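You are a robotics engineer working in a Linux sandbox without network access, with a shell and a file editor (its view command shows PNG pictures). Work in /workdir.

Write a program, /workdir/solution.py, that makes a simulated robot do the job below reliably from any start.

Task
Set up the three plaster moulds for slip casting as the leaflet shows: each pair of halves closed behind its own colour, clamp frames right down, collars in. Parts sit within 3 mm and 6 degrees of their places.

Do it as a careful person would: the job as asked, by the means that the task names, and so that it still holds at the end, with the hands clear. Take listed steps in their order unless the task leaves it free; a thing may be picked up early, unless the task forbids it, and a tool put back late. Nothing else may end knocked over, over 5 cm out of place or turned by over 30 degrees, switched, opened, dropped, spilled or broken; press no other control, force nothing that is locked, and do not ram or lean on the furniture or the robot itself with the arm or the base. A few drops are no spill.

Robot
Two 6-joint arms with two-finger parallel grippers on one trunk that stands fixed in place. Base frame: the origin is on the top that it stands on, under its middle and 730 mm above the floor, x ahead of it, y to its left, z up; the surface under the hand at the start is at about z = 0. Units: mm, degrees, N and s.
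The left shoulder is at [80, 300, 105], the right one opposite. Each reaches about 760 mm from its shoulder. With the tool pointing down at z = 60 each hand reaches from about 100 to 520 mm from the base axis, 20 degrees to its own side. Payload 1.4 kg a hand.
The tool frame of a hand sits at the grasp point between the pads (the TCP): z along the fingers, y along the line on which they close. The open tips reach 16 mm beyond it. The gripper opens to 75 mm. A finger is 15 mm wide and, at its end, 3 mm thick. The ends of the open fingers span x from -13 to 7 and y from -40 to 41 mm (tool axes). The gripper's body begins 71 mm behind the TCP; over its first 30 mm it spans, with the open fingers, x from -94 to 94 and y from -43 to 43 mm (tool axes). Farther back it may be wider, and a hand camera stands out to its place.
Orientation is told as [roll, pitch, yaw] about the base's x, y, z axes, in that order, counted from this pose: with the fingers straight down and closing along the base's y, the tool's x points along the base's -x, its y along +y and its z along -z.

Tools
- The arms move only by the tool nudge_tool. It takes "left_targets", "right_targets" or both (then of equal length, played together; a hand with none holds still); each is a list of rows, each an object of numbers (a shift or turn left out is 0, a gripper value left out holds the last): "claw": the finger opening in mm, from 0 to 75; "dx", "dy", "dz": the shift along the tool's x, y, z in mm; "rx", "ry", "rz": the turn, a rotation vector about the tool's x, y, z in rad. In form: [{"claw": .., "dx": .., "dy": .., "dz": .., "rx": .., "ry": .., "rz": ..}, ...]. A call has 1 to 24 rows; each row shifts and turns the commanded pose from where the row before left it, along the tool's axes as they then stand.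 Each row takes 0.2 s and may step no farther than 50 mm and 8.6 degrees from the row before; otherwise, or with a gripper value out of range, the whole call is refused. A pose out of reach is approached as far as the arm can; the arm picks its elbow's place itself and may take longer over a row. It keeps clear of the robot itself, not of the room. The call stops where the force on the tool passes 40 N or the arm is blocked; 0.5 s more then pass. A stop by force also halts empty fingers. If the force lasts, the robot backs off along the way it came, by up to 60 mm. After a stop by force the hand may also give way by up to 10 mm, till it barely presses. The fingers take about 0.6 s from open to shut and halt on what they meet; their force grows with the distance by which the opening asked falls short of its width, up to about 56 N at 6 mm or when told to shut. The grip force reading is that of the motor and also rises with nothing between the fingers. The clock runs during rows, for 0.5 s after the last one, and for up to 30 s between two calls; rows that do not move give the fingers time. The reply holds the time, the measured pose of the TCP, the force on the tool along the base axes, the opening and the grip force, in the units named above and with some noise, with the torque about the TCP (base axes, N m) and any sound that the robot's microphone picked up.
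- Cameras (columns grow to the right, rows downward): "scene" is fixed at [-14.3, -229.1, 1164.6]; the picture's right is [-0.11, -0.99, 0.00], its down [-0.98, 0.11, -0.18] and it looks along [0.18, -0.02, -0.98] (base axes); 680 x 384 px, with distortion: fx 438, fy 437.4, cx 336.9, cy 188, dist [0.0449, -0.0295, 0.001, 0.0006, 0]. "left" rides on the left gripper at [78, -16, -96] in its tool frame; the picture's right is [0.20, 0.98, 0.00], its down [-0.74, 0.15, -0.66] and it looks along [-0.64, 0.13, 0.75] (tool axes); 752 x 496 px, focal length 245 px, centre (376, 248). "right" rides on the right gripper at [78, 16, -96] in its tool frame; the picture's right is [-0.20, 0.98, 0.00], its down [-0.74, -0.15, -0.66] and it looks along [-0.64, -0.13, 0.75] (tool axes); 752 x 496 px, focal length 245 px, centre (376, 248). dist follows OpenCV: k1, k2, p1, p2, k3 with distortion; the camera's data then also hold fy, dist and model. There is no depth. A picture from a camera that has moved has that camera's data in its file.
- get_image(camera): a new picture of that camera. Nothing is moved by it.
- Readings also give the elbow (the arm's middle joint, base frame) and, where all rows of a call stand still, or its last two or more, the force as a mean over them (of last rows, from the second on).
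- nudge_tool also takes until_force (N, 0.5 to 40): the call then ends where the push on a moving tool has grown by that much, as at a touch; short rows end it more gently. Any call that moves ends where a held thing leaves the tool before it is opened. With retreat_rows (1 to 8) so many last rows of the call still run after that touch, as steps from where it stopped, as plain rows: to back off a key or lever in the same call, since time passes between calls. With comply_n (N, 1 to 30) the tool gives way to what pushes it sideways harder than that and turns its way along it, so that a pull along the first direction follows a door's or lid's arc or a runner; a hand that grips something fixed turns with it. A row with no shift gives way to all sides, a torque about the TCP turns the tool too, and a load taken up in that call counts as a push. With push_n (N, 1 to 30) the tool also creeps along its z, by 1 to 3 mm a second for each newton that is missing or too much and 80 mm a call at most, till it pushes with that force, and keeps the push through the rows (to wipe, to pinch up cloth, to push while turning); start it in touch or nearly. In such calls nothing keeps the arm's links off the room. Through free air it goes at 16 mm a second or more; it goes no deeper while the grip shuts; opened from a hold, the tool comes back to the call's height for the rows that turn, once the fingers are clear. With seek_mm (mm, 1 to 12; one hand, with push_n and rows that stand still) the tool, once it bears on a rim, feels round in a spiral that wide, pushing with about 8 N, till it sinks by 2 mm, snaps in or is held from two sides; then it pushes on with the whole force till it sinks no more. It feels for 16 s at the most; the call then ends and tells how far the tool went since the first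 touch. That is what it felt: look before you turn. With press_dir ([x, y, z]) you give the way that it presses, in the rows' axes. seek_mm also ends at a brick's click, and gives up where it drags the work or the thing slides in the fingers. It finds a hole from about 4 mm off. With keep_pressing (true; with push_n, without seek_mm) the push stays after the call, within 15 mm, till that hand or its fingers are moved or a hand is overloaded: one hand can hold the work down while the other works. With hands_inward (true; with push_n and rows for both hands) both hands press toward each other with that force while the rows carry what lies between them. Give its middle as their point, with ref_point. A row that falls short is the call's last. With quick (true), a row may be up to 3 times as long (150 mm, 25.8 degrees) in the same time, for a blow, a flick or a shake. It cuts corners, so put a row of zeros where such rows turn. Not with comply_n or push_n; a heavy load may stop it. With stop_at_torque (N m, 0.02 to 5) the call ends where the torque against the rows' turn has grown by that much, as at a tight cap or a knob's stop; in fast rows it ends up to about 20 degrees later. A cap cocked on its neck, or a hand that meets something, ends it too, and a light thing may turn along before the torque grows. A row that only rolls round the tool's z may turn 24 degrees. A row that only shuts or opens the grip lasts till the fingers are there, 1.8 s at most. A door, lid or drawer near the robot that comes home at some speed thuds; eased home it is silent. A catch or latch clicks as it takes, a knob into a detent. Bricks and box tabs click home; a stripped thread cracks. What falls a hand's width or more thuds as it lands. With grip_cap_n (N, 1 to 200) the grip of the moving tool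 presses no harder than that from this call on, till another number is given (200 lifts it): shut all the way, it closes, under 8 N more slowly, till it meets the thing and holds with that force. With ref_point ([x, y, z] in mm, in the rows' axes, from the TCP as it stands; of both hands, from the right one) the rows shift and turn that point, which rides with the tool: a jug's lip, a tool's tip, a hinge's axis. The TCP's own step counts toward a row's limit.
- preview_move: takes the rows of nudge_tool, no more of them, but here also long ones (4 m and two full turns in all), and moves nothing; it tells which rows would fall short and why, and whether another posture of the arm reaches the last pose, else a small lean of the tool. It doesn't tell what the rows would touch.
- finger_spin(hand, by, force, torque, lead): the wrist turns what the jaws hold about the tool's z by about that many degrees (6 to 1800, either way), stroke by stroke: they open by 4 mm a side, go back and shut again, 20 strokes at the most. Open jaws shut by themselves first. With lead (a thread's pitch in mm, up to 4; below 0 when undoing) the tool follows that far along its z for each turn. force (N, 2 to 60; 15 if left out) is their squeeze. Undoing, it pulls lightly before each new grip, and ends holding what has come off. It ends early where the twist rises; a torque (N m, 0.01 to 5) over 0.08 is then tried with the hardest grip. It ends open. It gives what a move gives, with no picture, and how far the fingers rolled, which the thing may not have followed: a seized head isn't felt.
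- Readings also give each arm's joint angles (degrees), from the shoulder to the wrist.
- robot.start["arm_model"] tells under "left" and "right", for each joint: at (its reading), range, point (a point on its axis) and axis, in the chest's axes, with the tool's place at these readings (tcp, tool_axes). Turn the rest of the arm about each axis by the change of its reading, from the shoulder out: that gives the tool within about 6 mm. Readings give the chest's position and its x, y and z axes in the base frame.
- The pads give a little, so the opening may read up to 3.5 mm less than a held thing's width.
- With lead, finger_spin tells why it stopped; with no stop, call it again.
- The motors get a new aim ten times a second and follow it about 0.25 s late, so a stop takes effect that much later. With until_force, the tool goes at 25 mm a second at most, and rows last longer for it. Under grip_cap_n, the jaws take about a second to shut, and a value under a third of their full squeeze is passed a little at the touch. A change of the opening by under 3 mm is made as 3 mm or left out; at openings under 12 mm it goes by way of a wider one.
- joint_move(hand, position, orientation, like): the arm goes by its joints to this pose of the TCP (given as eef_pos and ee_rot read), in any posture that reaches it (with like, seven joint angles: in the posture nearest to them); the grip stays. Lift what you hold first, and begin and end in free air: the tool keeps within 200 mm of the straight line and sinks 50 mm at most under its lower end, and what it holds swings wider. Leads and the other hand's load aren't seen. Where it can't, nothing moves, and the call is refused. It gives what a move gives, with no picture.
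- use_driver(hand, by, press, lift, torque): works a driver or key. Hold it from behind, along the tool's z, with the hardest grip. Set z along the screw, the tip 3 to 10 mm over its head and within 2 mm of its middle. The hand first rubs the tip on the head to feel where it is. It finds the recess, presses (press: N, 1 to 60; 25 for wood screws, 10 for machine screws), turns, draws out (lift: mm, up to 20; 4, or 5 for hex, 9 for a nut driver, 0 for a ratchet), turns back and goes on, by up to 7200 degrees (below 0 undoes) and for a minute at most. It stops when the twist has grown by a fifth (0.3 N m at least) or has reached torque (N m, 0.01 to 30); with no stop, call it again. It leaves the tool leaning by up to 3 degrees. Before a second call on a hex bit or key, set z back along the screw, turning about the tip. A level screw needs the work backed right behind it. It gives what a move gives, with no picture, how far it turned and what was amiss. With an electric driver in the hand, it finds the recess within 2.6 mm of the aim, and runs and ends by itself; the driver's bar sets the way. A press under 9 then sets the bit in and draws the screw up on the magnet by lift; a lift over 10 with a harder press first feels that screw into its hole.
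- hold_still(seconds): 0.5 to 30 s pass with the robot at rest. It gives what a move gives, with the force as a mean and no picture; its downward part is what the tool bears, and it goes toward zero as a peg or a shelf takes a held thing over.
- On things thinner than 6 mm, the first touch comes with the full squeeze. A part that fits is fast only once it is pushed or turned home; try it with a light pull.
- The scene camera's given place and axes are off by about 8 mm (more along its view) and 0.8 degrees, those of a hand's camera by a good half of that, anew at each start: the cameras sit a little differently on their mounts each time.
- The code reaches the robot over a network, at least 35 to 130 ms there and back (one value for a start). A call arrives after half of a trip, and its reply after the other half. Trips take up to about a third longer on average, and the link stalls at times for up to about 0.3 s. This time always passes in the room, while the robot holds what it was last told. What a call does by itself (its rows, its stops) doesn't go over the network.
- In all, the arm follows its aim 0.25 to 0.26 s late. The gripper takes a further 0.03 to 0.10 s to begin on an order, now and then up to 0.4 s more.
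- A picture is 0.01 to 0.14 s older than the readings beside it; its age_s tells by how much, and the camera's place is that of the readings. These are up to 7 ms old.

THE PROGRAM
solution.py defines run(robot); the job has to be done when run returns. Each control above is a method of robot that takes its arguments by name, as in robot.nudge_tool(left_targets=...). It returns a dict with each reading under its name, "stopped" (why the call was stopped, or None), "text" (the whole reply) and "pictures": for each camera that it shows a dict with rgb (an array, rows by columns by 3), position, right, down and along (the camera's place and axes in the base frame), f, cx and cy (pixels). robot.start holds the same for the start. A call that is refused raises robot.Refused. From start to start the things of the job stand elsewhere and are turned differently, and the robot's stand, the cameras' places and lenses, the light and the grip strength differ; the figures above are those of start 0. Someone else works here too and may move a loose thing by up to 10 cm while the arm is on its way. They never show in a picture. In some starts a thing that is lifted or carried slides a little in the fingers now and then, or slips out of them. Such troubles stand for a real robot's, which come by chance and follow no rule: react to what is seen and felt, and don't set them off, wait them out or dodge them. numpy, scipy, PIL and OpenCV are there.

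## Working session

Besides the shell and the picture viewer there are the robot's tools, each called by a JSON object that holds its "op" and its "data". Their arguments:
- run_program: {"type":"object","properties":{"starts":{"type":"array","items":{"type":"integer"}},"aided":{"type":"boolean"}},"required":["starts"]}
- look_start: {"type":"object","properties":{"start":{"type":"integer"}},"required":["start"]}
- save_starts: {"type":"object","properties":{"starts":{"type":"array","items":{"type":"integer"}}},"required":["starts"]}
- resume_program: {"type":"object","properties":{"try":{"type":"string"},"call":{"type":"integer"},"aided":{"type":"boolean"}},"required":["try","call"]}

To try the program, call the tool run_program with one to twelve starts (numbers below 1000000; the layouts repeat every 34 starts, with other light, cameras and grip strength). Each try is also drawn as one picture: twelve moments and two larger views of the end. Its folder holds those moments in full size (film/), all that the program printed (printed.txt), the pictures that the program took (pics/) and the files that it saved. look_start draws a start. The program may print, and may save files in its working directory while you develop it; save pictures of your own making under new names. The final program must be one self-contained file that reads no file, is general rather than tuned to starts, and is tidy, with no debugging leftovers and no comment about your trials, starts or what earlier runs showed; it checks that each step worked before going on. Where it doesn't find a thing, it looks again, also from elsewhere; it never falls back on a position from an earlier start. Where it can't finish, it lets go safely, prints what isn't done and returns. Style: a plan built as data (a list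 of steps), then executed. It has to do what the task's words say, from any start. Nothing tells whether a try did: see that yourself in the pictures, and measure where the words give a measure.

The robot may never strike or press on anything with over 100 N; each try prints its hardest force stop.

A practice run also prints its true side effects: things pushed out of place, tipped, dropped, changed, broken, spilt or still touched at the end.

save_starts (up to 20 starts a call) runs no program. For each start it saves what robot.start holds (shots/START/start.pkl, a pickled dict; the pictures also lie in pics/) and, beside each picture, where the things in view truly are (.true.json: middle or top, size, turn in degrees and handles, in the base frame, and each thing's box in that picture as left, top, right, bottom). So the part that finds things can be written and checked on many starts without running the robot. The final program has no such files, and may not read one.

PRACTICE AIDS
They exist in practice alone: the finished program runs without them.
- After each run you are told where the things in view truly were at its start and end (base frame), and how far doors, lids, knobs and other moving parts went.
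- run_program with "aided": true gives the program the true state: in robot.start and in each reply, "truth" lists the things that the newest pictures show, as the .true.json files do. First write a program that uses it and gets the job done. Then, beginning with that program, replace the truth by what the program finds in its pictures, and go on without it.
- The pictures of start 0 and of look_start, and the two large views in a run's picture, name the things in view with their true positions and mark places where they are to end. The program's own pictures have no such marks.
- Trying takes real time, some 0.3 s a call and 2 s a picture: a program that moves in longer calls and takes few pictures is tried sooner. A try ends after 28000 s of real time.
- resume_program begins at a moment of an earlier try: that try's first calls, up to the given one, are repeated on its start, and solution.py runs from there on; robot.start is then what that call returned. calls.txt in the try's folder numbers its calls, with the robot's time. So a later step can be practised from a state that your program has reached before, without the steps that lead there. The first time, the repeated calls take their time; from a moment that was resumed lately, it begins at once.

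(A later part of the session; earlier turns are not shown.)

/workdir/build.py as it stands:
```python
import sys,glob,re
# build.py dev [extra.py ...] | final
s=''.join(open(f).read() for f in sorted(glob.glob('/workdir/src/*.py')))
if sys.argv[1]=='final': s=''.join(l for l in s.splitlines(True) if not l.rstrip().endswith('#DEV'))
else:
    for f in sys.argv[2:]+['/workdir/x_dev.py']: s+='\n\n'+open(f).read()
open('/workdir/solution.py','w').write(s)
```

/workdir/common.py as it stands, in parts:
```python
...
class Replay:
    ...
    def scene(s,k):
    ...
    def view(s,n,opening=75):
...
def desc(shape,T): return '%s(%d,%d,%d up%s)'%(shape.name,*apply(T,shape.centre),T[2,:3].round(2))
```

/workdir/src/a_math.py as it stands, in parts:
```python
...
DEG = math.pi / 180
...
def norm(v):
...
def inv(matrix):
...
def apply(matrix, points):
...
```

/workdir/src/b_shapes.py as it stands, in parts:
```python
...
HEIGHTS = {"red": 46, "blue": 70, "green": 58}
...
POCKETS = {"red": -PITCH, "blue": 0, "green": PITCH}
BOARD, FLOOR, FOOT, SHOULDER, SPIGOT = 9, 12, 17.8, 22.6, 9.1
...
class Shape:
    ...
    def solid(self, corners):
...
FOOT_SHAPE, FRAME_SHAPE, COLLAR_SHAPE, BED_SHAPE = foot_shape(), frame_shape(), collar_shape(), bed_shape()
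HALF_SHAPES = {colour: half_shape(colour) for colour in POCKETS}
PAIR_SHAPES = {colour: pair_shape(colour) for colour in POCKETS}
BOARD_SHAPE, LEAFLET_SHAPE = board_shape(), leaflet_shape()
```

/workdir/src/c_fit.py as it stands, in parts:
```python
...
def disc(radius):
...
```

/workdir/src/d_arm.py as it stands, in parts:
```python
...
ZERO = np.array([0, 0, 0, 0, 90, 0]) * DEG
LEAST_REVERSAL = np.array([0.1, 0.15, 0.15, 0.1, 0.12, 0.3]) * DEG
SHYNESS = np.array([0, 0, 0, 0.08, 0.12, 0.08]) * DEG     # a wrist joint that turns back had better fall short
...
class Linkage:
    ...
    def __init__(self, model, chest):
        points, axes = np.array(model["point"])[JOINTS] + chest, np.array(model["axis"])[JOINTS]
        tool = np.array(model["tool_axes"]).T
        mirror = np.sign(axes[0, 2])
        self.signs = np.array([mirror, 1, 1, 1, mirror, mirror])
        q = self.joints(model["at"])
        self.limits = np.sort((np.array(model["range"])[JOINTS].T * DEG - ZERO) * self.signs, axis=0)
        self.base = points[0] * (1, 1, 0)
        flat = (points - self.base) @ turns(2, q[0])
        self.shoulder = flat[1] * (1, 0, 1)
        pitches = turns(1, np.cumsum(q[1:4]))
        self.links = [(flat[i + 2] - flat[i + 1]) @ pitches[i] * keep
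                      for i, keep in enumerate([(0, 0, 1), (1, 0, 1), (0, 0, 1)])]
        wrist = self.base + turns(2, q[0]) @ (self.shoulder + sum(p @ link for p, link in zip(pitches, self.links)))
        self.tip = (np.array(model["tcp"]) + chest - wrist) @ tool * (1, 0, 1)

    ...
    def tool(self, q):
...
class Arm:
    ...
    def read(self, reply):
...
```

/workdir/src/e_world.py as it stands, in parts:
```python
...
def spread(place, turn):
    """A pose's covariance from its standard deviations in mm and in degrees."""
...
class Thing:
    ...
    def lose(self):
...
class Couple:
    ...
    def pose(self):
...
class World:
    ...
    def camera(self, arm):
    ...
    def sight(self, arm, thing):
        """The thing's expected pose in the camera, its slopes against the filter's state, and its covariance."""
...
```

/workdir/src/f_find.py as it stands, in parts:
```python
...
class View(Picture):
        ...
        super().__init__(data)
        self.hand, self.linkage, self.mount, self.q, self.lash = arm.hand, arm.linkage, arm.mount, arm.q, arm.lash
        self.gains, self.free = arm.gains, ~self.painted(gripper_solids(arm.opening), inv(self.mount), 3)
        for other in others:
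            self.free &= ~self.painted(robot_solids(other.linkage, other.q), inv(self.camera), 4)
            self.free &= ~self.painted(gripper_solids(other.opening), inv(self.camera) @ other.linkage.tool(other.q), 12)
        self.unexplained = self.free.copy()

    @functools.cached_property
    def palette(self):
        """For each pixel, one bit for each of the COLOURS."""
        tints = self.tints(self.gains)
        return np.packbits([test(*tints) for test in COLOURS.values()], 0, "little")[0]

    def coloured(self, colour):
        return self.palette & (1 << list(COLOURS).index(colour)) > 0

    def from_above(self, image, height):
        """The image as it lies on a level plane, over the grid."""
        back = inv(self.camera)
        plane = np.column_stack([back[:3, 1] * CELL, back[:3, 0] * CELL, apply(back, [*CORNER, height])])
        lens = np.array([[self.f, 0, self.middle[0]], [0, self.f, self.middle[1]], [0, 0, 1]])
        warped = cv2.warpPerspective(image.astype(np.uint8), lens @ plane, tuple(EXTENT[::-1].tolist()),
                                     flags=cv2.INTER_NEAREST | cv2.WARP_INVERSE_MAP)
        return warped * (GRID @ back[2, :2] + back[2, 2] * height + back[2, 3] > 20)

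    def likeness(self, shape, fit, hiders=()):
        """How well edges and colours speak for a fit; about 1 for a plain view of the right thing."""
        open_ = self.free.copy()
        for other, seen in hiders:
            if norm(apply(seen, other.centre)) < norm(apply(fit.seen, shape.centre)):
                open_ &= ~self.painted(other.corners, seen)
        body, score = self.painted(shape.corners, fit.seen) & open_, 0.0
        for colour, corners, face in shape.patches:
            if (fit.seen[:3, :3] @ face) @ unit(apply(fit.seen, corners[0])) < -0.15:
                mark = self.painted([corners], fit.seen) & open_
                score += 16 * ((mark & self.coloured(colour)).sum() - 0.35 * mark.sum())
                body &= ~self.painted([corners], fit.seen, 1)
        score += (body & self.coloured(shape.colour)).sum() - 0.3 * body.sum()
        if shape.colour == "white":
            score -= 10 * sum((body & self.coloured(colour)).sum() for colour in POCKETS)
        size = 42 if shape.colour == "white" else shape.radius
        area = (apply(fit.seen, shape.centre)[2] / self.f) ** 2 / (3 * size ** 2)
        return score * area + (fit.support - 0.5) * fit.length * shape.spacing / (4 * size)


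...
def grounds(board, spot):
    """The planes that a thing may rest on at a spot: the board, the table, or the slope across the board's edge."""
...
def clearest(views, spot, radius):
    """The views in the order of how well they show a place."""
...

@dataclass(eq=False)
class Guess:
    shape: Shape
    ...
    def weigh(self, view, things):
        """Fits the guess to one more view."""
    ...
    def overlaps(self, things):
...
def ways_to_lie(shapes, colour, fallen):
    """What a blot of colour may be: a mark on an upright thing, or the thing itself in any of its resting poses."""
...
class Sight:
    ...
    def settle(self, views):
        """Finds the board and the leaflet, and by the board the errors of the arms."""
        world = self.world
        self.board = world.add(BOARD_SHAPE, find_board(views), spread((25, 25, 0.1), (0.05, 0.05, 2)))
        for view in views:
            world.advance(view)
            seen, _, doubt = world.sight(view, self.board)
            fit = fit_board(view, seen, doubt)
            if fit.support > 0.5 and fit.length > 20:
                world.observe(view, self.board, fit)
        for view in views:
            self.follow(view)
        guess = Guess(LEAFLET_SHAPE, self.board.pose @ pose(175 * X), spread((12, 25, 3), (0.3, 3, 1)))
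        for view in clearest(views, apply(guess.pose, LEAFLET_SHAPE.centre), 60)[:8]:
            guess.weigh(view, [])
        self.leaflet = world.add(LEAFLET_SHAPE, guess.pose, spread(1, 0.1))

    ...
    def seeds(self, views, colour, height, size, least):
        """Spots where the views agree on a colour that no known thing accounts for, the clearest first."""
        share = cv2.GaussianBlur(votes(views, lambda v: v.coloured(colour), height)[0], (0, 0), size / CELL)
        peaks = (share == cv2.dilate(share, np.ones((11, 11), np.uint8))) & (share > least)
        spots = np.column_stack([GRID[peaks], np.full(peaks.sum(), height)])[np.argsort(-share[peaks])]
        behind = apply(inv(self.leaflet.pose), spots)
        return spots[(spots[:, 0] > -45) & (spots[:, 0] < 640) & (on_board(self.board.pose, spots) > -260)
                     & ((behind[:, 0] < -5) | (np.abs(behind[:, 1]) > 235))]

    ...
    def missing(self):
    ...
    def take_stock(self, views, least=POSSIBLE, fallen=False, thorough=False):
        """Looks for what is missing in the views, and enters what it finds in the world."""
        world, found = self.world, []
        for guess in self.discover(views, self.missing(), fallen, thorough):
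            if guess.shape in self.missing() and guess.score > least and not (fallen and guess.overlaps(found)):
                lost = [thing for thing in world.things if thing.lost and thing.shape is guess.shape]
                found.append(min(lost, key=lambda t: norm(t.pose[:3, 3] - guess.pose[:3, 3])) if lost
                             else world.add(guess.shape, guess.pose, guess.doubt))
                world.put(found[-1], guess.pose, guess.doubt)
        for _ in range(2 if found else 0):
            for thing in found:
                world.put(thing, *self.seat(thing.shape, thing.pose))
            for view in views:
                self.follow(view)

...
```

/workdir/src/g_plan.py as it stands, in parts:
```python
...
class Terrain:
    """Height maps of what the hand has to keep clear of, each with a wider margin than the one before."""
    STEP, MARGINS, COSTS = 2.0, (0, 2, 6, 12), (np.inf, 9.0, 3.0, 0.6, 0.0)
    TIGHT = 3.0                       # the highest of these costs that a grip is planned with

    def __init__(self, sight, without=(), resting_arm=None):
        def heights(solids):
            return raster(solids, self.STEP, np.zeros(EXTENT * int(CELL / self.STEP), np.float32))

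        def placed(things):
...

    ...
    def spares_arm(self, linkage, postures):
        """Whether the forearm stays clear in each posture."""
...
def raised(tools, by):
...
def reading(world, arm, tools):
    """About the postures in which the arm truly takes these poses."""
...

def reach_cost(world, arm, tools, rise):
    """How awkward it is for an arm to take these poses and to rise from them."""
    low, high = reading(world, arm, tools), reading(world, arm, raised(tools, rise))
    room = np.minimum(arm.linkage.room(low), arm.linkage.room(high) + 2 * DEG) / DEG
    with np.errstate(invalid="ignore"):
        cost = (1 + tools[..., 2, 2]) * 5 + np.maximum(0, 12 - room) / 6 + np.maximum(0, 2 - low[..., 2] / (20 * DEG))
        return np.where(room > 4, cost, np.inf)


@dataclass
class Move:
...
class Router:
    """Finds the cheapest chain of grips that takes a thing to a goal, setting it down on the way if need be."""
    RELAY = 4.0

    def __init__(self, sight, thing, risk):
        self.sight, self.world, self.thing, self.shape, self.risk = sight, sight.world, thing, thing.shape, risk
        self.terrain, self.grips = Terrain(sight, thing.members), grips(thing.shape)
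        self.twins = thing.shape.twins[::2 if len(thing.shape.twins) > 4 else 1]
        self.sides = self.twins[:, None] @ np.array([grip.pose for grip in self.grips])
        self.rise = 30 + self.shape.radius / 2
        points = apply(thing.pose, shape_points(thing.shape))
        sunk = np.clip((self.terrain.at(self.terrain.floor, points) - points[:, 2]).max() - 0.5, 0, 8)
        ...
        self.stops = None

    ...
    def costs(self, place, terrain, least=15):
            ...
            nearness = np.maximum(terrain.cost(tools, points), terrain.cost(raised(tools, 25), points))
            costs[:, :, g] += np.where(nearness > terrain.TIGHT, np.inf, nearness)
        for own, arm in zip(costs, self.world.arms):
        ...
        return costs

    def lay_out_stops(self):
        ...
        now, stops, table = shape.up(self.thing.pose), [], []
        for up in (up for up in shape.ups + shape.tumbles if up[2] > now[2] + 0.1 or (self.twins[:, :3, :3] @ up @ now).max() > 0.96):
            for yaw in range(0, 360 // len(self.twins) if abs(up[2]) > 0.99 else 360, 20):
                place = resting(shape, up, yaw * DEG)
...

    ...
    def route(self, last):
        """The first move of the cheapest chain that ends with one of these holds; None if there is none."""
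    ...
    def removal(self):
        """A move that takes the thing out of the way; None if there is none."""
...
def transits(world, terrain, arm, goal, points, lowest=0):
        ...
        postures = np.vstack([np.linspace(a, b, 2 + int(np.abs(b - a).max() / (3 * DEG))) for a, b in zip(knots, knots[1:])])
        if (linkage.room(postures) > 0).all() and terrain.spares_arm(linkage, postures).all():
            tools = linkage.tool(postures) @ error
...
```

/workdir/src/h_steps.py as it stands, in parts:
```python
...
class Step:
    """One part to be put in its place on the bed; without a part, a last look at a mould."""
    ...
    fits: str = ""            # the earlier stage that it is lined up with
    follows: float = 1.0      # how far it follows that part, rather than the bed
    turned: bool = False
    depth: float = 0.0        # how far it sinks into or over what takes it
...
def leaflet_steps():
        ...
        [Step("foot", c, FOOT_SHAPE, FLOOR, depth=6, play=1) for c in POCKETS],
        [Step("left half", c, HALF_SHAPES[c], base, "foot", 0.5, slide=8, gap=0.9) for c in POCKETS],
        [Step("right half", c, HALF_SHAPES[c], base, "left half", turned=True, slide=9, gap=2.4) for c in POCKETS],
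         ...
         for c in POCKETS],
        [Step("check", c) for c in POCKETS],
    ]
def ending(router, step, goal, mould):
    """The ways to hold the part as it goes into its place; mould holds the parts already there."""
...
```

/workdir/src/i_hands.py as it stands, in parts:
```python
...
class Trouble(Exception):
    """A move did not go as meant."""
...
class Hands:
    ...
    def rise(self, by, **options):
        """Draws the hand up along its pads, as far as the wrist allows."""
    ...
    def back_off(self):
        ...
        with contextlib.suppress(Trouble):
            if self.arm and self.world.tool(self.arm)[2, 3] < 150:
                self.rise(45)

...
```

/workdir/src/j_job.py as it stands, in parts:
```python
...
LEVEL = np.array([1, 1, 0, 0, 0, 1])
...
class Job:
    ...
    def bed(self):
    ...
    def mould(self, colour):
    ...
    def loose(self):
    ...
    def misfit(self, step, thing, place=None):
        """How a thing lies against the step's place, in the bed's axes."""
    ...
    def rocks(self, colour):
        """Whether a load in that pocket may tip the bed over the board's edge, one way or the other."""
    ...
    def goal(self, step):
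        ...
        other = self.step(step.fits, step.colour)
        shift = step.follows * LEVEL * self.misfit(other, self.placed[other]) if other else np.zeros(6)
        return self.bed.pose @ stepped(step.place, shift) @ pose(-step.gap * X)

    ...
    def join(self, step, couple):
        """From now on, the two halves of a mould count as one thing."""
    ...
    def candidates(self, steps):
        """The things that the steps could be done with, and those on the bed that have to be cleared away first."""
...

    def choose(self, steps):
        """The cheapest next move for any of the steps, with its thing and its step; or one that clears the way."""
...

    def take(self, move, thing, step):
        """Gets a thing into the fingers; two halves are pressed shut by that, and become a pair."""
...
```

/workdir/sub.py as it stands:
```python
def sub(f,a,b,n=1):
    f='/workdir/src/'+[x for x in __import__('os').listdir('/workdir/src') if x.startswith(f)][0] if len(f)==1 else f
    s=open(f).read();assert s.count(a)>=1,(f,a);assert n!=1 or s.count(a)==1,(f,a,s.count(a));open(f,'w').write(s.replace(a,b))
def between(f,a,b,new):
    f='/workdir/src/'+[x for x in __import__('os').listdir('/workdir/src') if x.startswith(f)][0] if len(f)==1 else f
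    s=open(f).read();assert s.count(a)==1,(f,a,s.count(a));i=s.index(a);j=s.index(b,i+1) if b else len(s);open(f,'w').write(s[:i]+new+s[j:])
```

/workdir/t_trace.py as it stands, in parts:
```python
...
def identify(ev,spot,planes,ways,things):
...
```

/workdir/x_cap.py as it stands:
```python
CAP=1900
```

View /workdir/v/a.png

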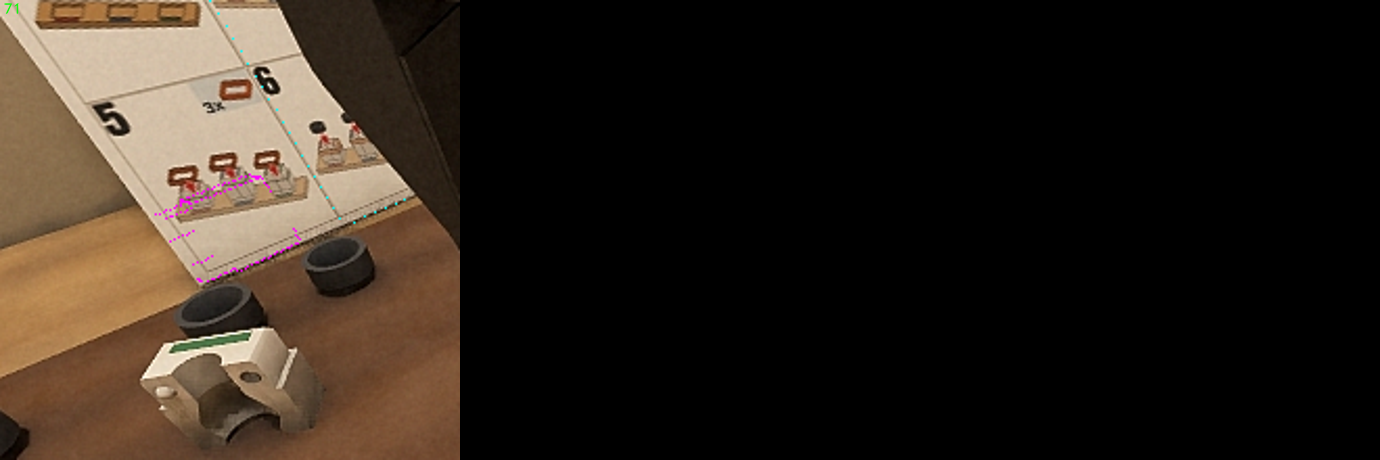

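```bash
cd /workdir && export OMP_NUM_THREADS=1 OPENBLAS_NUM_THREADS=1; grep -n "def leaflet_shape" -A8 src/b_shapes.py; cat > t_leaf.py <<'EOF'
import sys
exec(open('common.py').read())
for r in sorted(glob.glob('runs/020*')+glob.glob('runs/018*'))[int(sys.argv[1])::2]:
    R=Replay(r[5:]);W,S=R.scene(0);views=[R.view(n) for n in range(22)];old=apply(inv(S.board.pose),S.leaflet.pose[:3,3]);out=[]
    for y in range(-160,161,40):
        g=Guess(LEAFLET_SHAPE,S.board.pose@pose((180,y,0)),spread((12,20,3),(0.3,3,1)))
        for v in clearest(views,apply(g.pose,LEAFLET_SHAPE.centre),60)[:8]: g.weigh(v,[])
        out.append((g.score,apply(inv(S.board.pose),g.pose[:3,3]),g.pose[:3,3]))
    out.sort(key=lambda o:-o[0]);print(r[5:],'board',S.board.pose[:2,3].round(),'old',old[:2].round(),' '.join('%.2f(%d %d)'%(o[0],*o[1][:2]) for o in out[:4]),'abs',out[0][2][:2].round(),flush=True)
EOF
python t_leaf.py 0 > /tmp/l0 & python t_leaf.py 1 > /tmp/l1; wait; cat /tmp/l0 /tmp/l1 | sort
```

```text
195:def leaflet_shape():
196-    """Origin under the middle of its lower edge; it leans back along x."""
197-    s = Shape("leaflet", "white", 1, 10.0)
198-    corners = np.array([(0, -210, 0), (0, 210, 0), (146, 210, 272), (146, -210, 272)], float)
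199-    s.solid(np.vstack([corners, corners[2:] * (1, 1, 0)]))
200-    s.loop(corners, unit((-272, 0, 146)))
201-    return s.finish()
202-
203-
018_start34 board [ 294. -247.] old [188.   9.] 12.22(194 13) 12.15(192 10) 11.23(184 4) 10.44(195 6) abs [ 489. -235.]
018_start35 board [377.  50.] old [180.   2.] 12.13(178 -2) 11.87(182 -4) 11.18(182 -3) 10.87(180 6) abs [555.  47.]
018_start36 board [342. -17.] old [178.  14.] 8.88(182 17) 8.52(186 123) 8.25(184 -119) 8.22(182 82) abs [524.  -0.]
018_start38 board [350.  99.] old [177. -10.] 8.87(177 -59) 8.43(177 -113) 8.06(176 -20) 7.31(178 -18) abs [528.  39.]
018_start39 board [347.  56.] old [177.   1.] 10.28(180 108) 9.67(178 2) 9.15(176 0) 8.18(184 -58) abs [527. 166.]
018_start47 board [361. 144.] old [185.  -6.] 11.35(186 5) 10.49(188 109) 10.36(187 6) 10.35(187 11) abs [547. 149.]
018_start48 board [ 357. -202.] old [175.  -0.] 13.68(184 -15) 11.86(182 -41) 9.34(184 -125) 8.56(181 -130) abs [ 541. -218.]
018_start52 board [342. 202.] old [185.   3.] 9.94(180 14) 8.59(184 14) 8.05(188 -2) 8.05(187 1) abs [522. 217.]
018_start57 board [368.   4.] old [177.  -7.] 9.90(175 4) 9.39(173 0) 9.24(178 106) 9.24(177 110) abs [543.  10.]
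018_start62 board [346.  43.] old [183.   5.] 10.67(187 8) 10.41(181 -6) 9.99(186 19) 9.84(193 -33) abs [534.  53.]
020_start136 board [ 293. -248.] old [194.  14.] 12.45(192 13) 11.98(187 10) 11.33(180 6) 10.94(193 5) abs [ 486. -236.]
020_start137 board [359.  50.] old [176.  -1.] 9.65(180 0) 9.53(183 6) 9.07(176 -20) 8.95(181 -103) abs [539.  49.]
020_start140 board [350. 100.] old [176.   1.] 8.19(181 106) 8.11(178 0) 7.96(186 -31) 7.92(177 -159) abs [532. 207.]
020_start141 board [348.  56.] old [177.   2.] 8.83(182 78) 8.49(178 0) 8.39(180 3) 8.26(180 -162) abs [531. 135.]
020_start149 board [360. 147.] old [190.   9.] 10.11(189 6) 9.81(188 5) 8.54(178 120) 8.21(177 -100) abs [549. 154.]
020_start150 board [ 356. -199.] old [176.   0.] 13.72(180 -20) 9.23(182 -19) 9.16(181 -121) 8.84(181 -127) abs [ 537. -220.]
020_start154 board [341. 202.] old [175.   1.] 11.37(183 7) 10.06(187 11) 8.53(188 -3) 7.28(188 108) abs [525. 209.]
020_start156 board [330. -23.] old [200. -39.] 9.20(195 69) 8.97(196 76) 7.74(196 86) 7.66(176 71) abs [527.  41.]
020_start158 board [348. 105.] old [191. -15.] 10.76(192 -13) 10.63(189 -15) 9.56(191 -13) 8.72(180 -127) abs [541.  90.]
020_start162 board [339.  89.] old [191.   1.] 9.37(190 -16) 8.98(192 14) 8.98(192 19) 8.54(192 0) abs [530.  74.]
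020_start163 board [353.  99.] old [184.  19.] 9.43(184 24) 9.43(186 17) 9.15(184 12) 8.22(183 122) abs [538. 121.]
020_start164 board [345.  45.] old [175. -12.] 9.88(180 3) 9.41(194 -39) 9.10(179 -14) 8.70(180 -3) abs [526.  50.]
```

```bash
cd /workdir && export OMP_NUM_THREADS=1 OPENBLAS_NUM_THREADS=1; python - <<'EOF'
exec(open('common.py').read())
R=Replay('020_start156');W,S=R.scene(0);views=[R.view(n) for n in range(22)]
for v in views: v.camera=W.camera(v)
spot=np.array([380,-468,24.]);sh=HALF_SHAPES['blue']
for g in identify(views,spot,grounds(S.board.pose,spot),ways_to_lie([sh],'white',False),W.things): print(desc(g.shape,g.pose),round(g.score,2),np.round(g.scores,1))
print([v.n for v in clearest(views,spot,35)])
for g in identify([v for v in views if v.n!=13],spot,grounds(S.board.pose,spot),ways_to_lie([sh],'white',False),W.things): print(desc(g.shape,g.pose),round(g.score,2),np.round(g.scores,1))
EOF
sed -n 1,120p src/c_fit.py
```

```text
blue half(396,-479,16 up[ 1.   -0.    0.02]) -0.13 [ 1.   0.9 -2.4]
blue half(396,-479,16 up[ 1.   -0.    0.02]) -0.13 [ 1.   0.9 -2.4]
blue half(403,-462,31 up[1.   0.08 0.04]) -0.94 [ 0.1  0.2 -3.6]
[15, 1, 13, 21]
blue half(397,-480,16 up[1.   0.   0.02]) 0.77 [0.9 1. ]
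blue half(396,-480,16 up[1.   0.   0.02]) 0.77 [0.9 1. ]
blue half(387,-470,22 up[ 0.97 -0.04  0.25]) 0.12 [0.1 0.2]


# ---------------------------------------------------------------- fitting shapes to pictures

def blocked(planes, eye, points, margin=0.45):
    """Which of the points a convex body hides from the eye."""
    at_eye = planes[:, :3] @ eye + planes[:, 3] + margin
    at_point = points @ planes[:, :3].T + planes[:, 3] + margin
    with np.errstate(divide="ignore", invalid="ignore"):
        crossing = at_eye / (at_eye - at_point)
    enters = np.where(at_eye > 0, np.where(at_point > 0, 2.0, crossing), 0).max(1)
    leaves = np.where((at_eye <= 0) & (at_point > 0), crossing, 1).min(1)
    return enters < leaves


def visible_edges(shape, eye):
    """Points, tangents and weights of the edges that show from an eye given in the shape's axes."""
    view = unit(eye - shape.points)
    a, b = (view * shape.faces).sum(1), (view * shape.others).sum(1)
    front, back = np.maximum(a, b), np.minimum(a, b)
    rim = back < 0.0
    keep = (front > 0.12) & (rim | ((back > 0.15) & (shape.weights > 0)))
    points, tangents = shape.points[keep], shape.tangents[keep]
    weights = (np.abs(shape.weights) * np.where(rim, 1, 0.6))[keep]
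    for radius, low, high in shape.barrels:
        reach = math.hypot(eye[0], eye[1])
        if reach > radius + 1:
            heights = np.linspace(low + 2, high - 2, 5)
            for turn in math.atan2(eye[1], eye[0]) + np.array([-1, 1]) * math.acos(radius / reach):
                points = np.vstack([points, [(radius * math.cos(turn), radius * math.sin(turn), z) for z in heights]])
                tangents, weights = np.vstack([tangents, np.tile(Z, (5, 1))]), np.r_[weights, np.ones(5)]
    hidden = np.zeros(len(points), bool)
    for planes in shape.planes:
        hidden |= blocked(planes, eye, points)
    return points[~hidden], tangents[~hidden], weights[~hidden]


def disc(radius):
    return cv2.getStructuringElement(cv2.MORPH_ELLIPSE, (2 * radius + 1, 2 * radius + 1))


PAD = 48
FINE = 64                         # pictures are kept as whole numbers, in this many steps to a grey level


class Picture:
    def __init__(self, data):
        self.rgb = np.asarray(data["rgb"]) if "KEEP" in globals() else None  #DEV
        self.smooth = cv2.GaussianBlur(np.asarray(data["rgb"], np.int16) * FINE, (0, 0), 0.7)
        self.f, self.middle = data["f"], np.array([data["cx"], data["cy"]]) - 0.5
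        self.size = np.array(self.smooth.shape[1::-1])
        u, _, vt = np.linalg.svd(np.column_stack([data["right"], data["down"], data["along"]]))
        self.camera = pose(data["position"], u @ vt)
        self.free = np.ones(self.smooth.shape[:2], bool)
        self.responses = None

    def tints(self, gains=1.0):
        """For each pixel: its log ratios of green to red and of blue to green, less the board's; and its brightness."""
        image = np.minimum(self.smooth * np.float32(gains / FINE), 255)
        red, green, blue = np.moveaxis(np.log(image + 6), 2, 0)
        return green - red + 0.35, blue - green + 0.39, image.max(2)

    def painted(self, solids, seen, grow=0):
        """A mask of where convex solids show."""
        mask = np.zeros(self.free.shape, np.uint8)
        for corners in solids:
            there = apply(seen, corners)
            if there[:, 2].min() > 5:
                outline = cv2.convexHull(self.pixels(there).clip(-9000, 9000).astype(np.float32))
                cv2.fillConvexPoly(mask, (outline * 8).round().astype(np.int32), 1, shift=3)
        if grow:
            mask = cv2.dilate(mask, disc(grow))
        return mask > 0

    def edge_maps(self):
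        """For eight directions, how clearly an edge with that normal passes near each pixel."""
        if self.responses is None:
            image = cv2.GaussianBlur(self.smooth.astype(np.float32) / FINE, (0, 0), 0.7)
            gx, gy = (cv2.Sobel(image, -1, *order, scale=1 / 8) for order in ((1, 0), (0, 1)))
            add = np.ones((1, 3), np.float32)
            xx, xy, yy = (cv2.transform(a, add) for a in (gx * gx, gx * gy, gy * gy))
            least = 1.2 + 0.003 * cv2.transform(image, add)
            strength = np.clip((np.sqrt(xx + yy) / least - 1) / 2.5, 0, 1) * self.free
            maps = []
            for turn in np.arange(8) * math.pi / 8:
                c, s = math.cos(turn), math.sin(turn)
                share = (c * c * xx + 2 * c * s * xy + s * s * yy) / (xx + yy + 1e-6)
                share *= share
                maps.append(cv2.GaussianBlur(strength * share * share, (0, 0), 1.0))
            maps = 127 * np.array(maps)
            self.responses = np.pad((maps - 0.6 * maps.mean(0)).round().astype(np.int8), ((0, 0), (PAD, PAD), (PAD, PAD)))
        return self.responses

    def slide(self, shape, seen, reach, hiders=(), most=140):
        """Slides the shape's outline over the picture; gives the best score and the pose that goes with it."""
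        _, pixels, normals, weights = self.edges(shape, seen, hiders)
        if len(pixels) < 12:
            return 0.0, seen
        every = 1 + len(pixels) // most
        pixels, normals, weights = pixels[::every], normals[::every], weights[::every].astype(np.float32)
        reach = int(min(reach, PAD))
        kinds = np.round(np.arctan2(normals[:, 1], normals[:, 0]) / (math.pi / 8)).astype(int) % 8
        cells = pixels.round().astype(int) + PAD - reach
        windows = np.lib.stride_tricks.sliding_window_view(self.edge_maps(), (2 * reach + 1,) * 2, (1, 2))
        scores = np.tensordot(weights / weights.sum() / 127, windows[kinds, cells[:, 1], cells[:, 0]], 1)
        row, column = np.unravel_index(scores.argmax(), scores.shape)
        middle = pixels.mean(0)
        before, after = self.rays(np.array([middle, middle + (column - reach, row - reach)]))
        depth = apply(seen, shape.centre)[2]
        return float(scores[row, column]), shifted(seen, (after - before) * depth)

    def rays(self, pixels):
        return np.column_stack([(pixels - self.middle) / self.f, np.ones(len(pixels))])

    def pixels(self, points):
        """Where points, given in the camera's axes, show."""
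        return self.f * points[:, :2] / np.maximum(points[:, 2:], 1.0) + self.middle

    def shows(self, pixels):
        inside = ((pixels > 3) & (pixels < self.size - 4)).all(1)
```

```bash
cd /workdir && export OMP_NUM_THREADS=1 OPENBLAS_NUM_THREADS=1; cat > /tmp/e1.py <<'EOF'
exec(open('sub.py').read())
# cloth
sub('f','''    def from_above(self, image, height):''','''    @functools.cached_property
    def draped(self):
        """Where the red cloth shows; no red mark is that broad."""
        red = cv2.morphologyEx(self.coloured("red").astype(np.uint8), cv2.MORPH_CLOSE, disc(3))
        return cv2.dilate(cv2.erode(red, disc(9)), disc(14)) > 0

    def from_above(self, image, height):''')
sub('f','''        open_ = self.free.copy()
''','''        open_ = self.free & ~self.draped if shape.colour == "white" else self.free.copy()
''')
# leaflet
sub('b','''    """Origin under the middle of its lower edge; it leans back along x."""''','''    """Origin under the middle of its lower edge; it leans back along x. Its solid allows for a shift to the side."""''')
sub('b','''    s.solid(np.vstack([corners, corners[2:] * (1, 1, 0)]))''','''    s.solid(np.vstack([corners, corners[2:] * (1, 1, 0)]) * (1, 1.55, 1))''')
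sub('f','(np.abs(behind[:, 1]) > 235))]','(np.abs(behind[:, 1]) > 330))]')
sub('f','spread((12, 25, 3), (0.3, 3, 1)))','spread((12, 10, 3), (0.3, 3, 1)))')
sub('f','''            if guess.shape in self.missing() and guess.score > least and not (fallen and guess.overlaps(found)):
''','''            if guess.shape in self.missing() and guess.score > least and len(guess.scores) > fallen and not (
                    fallen and guess.overlaps(found)):
''')
# elbow
sub('d','''        self.base = points[0] * (1, 1, 0)
''','''        self.limits[0, 2] = max(self.limits[0, 2], STRETCHED)
        self.base = points[0] * (1, 1, 0)
''')
sub('d','''LEAST_REVERSAL =''','''STRETCHED = 24 * DEG              # with the elbow any straighter, the arm can't be trusted to go where it is told
LEAST_REVERSAL =''')
sub('g','''        if (linkage.room(postures) > 0).all() and terrain.spares_arm(linkage, postures).all():''','''        if all(linkage.room(q) > 0 for q in path) and terrain.spares_arm(linkage, postures).all():''')
sub('i','''            if self.arm and self.world.tool(self.arm)[2, 3] < 150:
                self.rise(45)''','''            if self.arm and self.world.tool(self.arm)[2, 3] < 180:
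                self.rise(45, rest=2)''')
# rise
between('g','def reach_cost(','@dataclass\nclass Move','''def reach_cost(world, arm, tools, rise):
    """How awkward it is for an arm to take these poses and to rise from them; half of the rise is a must."""
    low, high = reading(world, arm, tools), reading(world, arm, raised(tools, rise))
    room, spare = arm.linkage.room(low) / DEG, arm.linkage.room(high) / DEG + 2
    with np.errstate(invalid="ignore"):
        cost = (1 + tools[..., 2, 2]) * 5 + np.maximum(0, 12 - np.minimum(room, spare)) / 6 + np.maximum(0, 4 - spare)
        return np.where((room > 4) & (room + spare > 8), cost + np.maximum(0, 2.2 - low[..., 2] / (20 * DEG)), np.inf)


''')
# daring
sub('g','''    TIGHT = 3.0                       # the highest of these costs that a grip is planned with
''','')
sub('g','''    """Finds the cheapest chain of grips that takes a thing to a goal, setting it down on the way if need be."""
    RELAY = 4.0

    def __init__(self, sight, thing, risk):
        self.sight, self.world, self.thing, self.shape, self.risk = sight, sight.world, thing, thing.shape, risk
''','''    """Finds the cheapest chain of grips that takes a thing to a goal, setting it down on the way if need be.

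    A daring one lets the hand come very near to other things, and sets a thing down as aslant as it lies.
    """
    RELAY = 4.0

    def __init__(self, sight, thing, risk, daring=False):
        self.sight, self.world, self.thing, self.shape = sight, sight.world, thing, thing.shape
        self.risk, self.daring = risk, daring
''')
sub('g','''np.where(nearness > terrain.TIGHT, np.inf, nearness)''','''np.where(nearness <= terrain.COSTS[2 - self.daring], nearness, np.inf)''')
sub('g','''        for up in (up for up in shape.ups + shape.tumbles if up[2] > now[2] + 0.1 or (self.twins[:, :3, :3] @ up @ now).max() > 0.96):
''','''        ups = [up for up in shape.ups + shape.tumbles
               if up[2] > now[2] + 0.1 or (self.twins[:, :3, :3] @ up @ now).max() > 0.96]
        for up in ups + [self.thing.pose[2, :3]] * self.daring:
''')
between('j','    def choose(self, steps):','    def take(self, move','''    def placings(self, things, steps, daring):
        """For each of the things and each step that it suits: the cost, the next move, the thing and the step."""
        for thing in things:
            router = Router(self.sight, thing, self.hands.risk, daring)
            for step in (step for step in steps if step.shape is thing.shape):
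                move = router.route(ending(router, step, self.bed.pose @ step.place, self.mould(step.colour)))
                if move:
                    yield move.cost + 6 * self.rocks(step.colour), move, thing, step

    def removals(self, things, daring):
        """The same for moves that take the things out of the way."""
        for thing in things:
            move = Router(self.sight, thing, self.hands.risk, daring).removal()
            if move:
                yield move.cost, move, thing, None

    def choose(self, steps):
        """The cheapest next move for any of the steps, with its thing and its step; or one that clears the way."""
        wanted, blocking = self.candidates(steps)
        near = [thing for thing in self.loose() if any(0 < norm(thing.centre - w.centre) < 100 for w in wanted)]
        for daring in (False, True):
            options = [*self.placings([] if blocking else wanted, steps, daring)]
            options = options or [*self.removals(blocking[:1] or near, daring)]
            if options:
                return min(options, key=lambda option: option[0])[1:]
        for thing in set(blocking[:1] or wanted) & set(self.loose()):
            thing.lose()
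        raise Trouble(f"there is no way to do the {steps[0]}")

''')
# give instead of follows
sub('h','''    follows: float = 1.0      # how far it follows that part, rather than the bed
''','''    give: float = 0.0         # how far it may be set off from that part, toward its place on the bed
''')
between('h','        [Step("left half"','        [Step("check"','''        [Step("left half", c, HALF_SHAPES[c], base, "foot", 0.7, slide=8, gap=0.9) for c in POCKETS],
        [Step("right half", c, HALF_SHAPES[c], base, "left half", turned=True, slide=9, gap=2.4) for c in POCKETS],
        [Step("closed pair", c, PAIR_SHAPES[c], base, "foot", 1.0) for c in POCKETS],
        [Step("frame", c, FRAME_SHAPE, base + HEIGHTS[c] - SHOULDER, "closed pair", 0.3, depth=SHOULDER, play=0.75)
         for c in POCKETS],
        [Step("collar", c, COLLAR_SHAPE, base + HEIGHTS[c] - SPIGOT, "closed pair", 0.5, depth=SPIGOT, play=1)
         for c in POCKETS],
''')
sub('j','''        shift = step.follows * LEVEL * self.misfit(other, self.placed[other]) if other else np.zeros(6)
''','''        shift = LEVEL * self.misfit(other, self.placed[other]) if other else np.zeros(6)
        shift[:2] *= max(0, 1 - step.give / (norm(shift[:2]) + 1e-9))
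        shift[5] *= step.fits != "foot"
''')
EOF
python /tmp/e1.py && python build.py dev x_cap.py && grep -n "def up" -A6 src/b_shapes.py && grep -n "tumbles" src/b_shapes.py
```

```text
82:    def up(self, place):
83-        """The axis that points up once the thing has come to rest from a pose."""
84-        axes = np.vstack(np.array(self.ups + self.tumbles) @ self.twins[:, :3, :3])
85-        return axes[(axes @ place[2, :3]).argmax()]
86-
87-
88-def half_shape(colour):
31:        self.ups, self.tumbles = [Z], []      # the axes that may point up: as it is laid down, and after a fall
84:        axes = np.vstack(np.array(self.ups + self.tumbles) @ self.twins[:, :3, :3])
111:    s.ups, s.tumbles = [Z, X, -X], [Y, -Y, -Z]
137:    s.tumbles = [X, -Z]
152:    s.tumbles = [X]
165:    s.ups, s.tumbles = [Z, unit((SPIGOT, 0, 12))], [X, -Z]
```

```bash
cd /workdir && ls && wc -l src/*.py
```

```text
P.json
bias.pkl
build.py
cams.pkl
cast.pkl
cast2.pkl
col.pkl
col2.pkl
common.py
dev.py
e1.py
e2.py
e3.py
fake.py
fingerV.npy
head0.py
kin0.py
kinres.pkl
lg.sh
lint.py
mon.sh
mont.py
o0.txt
o1.txt
obs.pkl
old
pics
pr.pkl
reach.py
runs
scenes
sg.sh
sheet.py
shots
solution.py
src
start0
sub.py
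t0.py
t_34.py
t_band.py
t_band2.py
t_bed.py
t_beds.py
t_beh.py
t_bias.py
t_bias2.py
t_board.py
t_cast.py
t_cast2.py
t_cast3.py
t_cast4.py
t_cast5.py
t_col.py
t_col2.py
t_creep.py
t_crop.py
t_ctl.py
t_ctl2.py
t_ctl3.py
t_dbg.py
t_end.py
t_err.py
t_face.py
t_find.py
t_find2.py
t_finger.py
t_finger2.py
t_first.py
t_fitall.py
t_fric.py
t_gap.py
t_guard.py
t_ins.py
t_kin.py
t_kin2.py
t_kin3.py
t_kp.py
t_lash.py
t_leaf.py
t_lk.py
t_load.py
t_map.py
t_model.py
t_p2.py
t_p3.py
t_p4.py
t_p5.py
t_p6.py
t_p7.py
t_p8.py
t_params.py
t_pinch.py
t_plan.py
t_pr.py
t_probe.py
t_rect.py
t_rel.py
t_sc.py
t_shape.py
t_side.py
t_slant.py
t_still.py
t_trace.py
t_why.py
t_world.py
t_x.py
t_y.py
t_y2.py
t_y3.py
tab.py
tr.py
v
vw.py
x_cap.py
x_ctl.py
x_dev.py
x_one.py
x_probe.py
x_short.py
x_survey.py
    95 src/a_math.py
   232 src/b_shapes.py
   245 src/c_fit.py
   234 src/d_arm.py
   162 src/e_world.py
   442 src/f_find.py
   431 src/g_plan.py
    60 src/h_steps.py
   389 src/i_hands.py
   330 src/j_job.py
  2620 total
```

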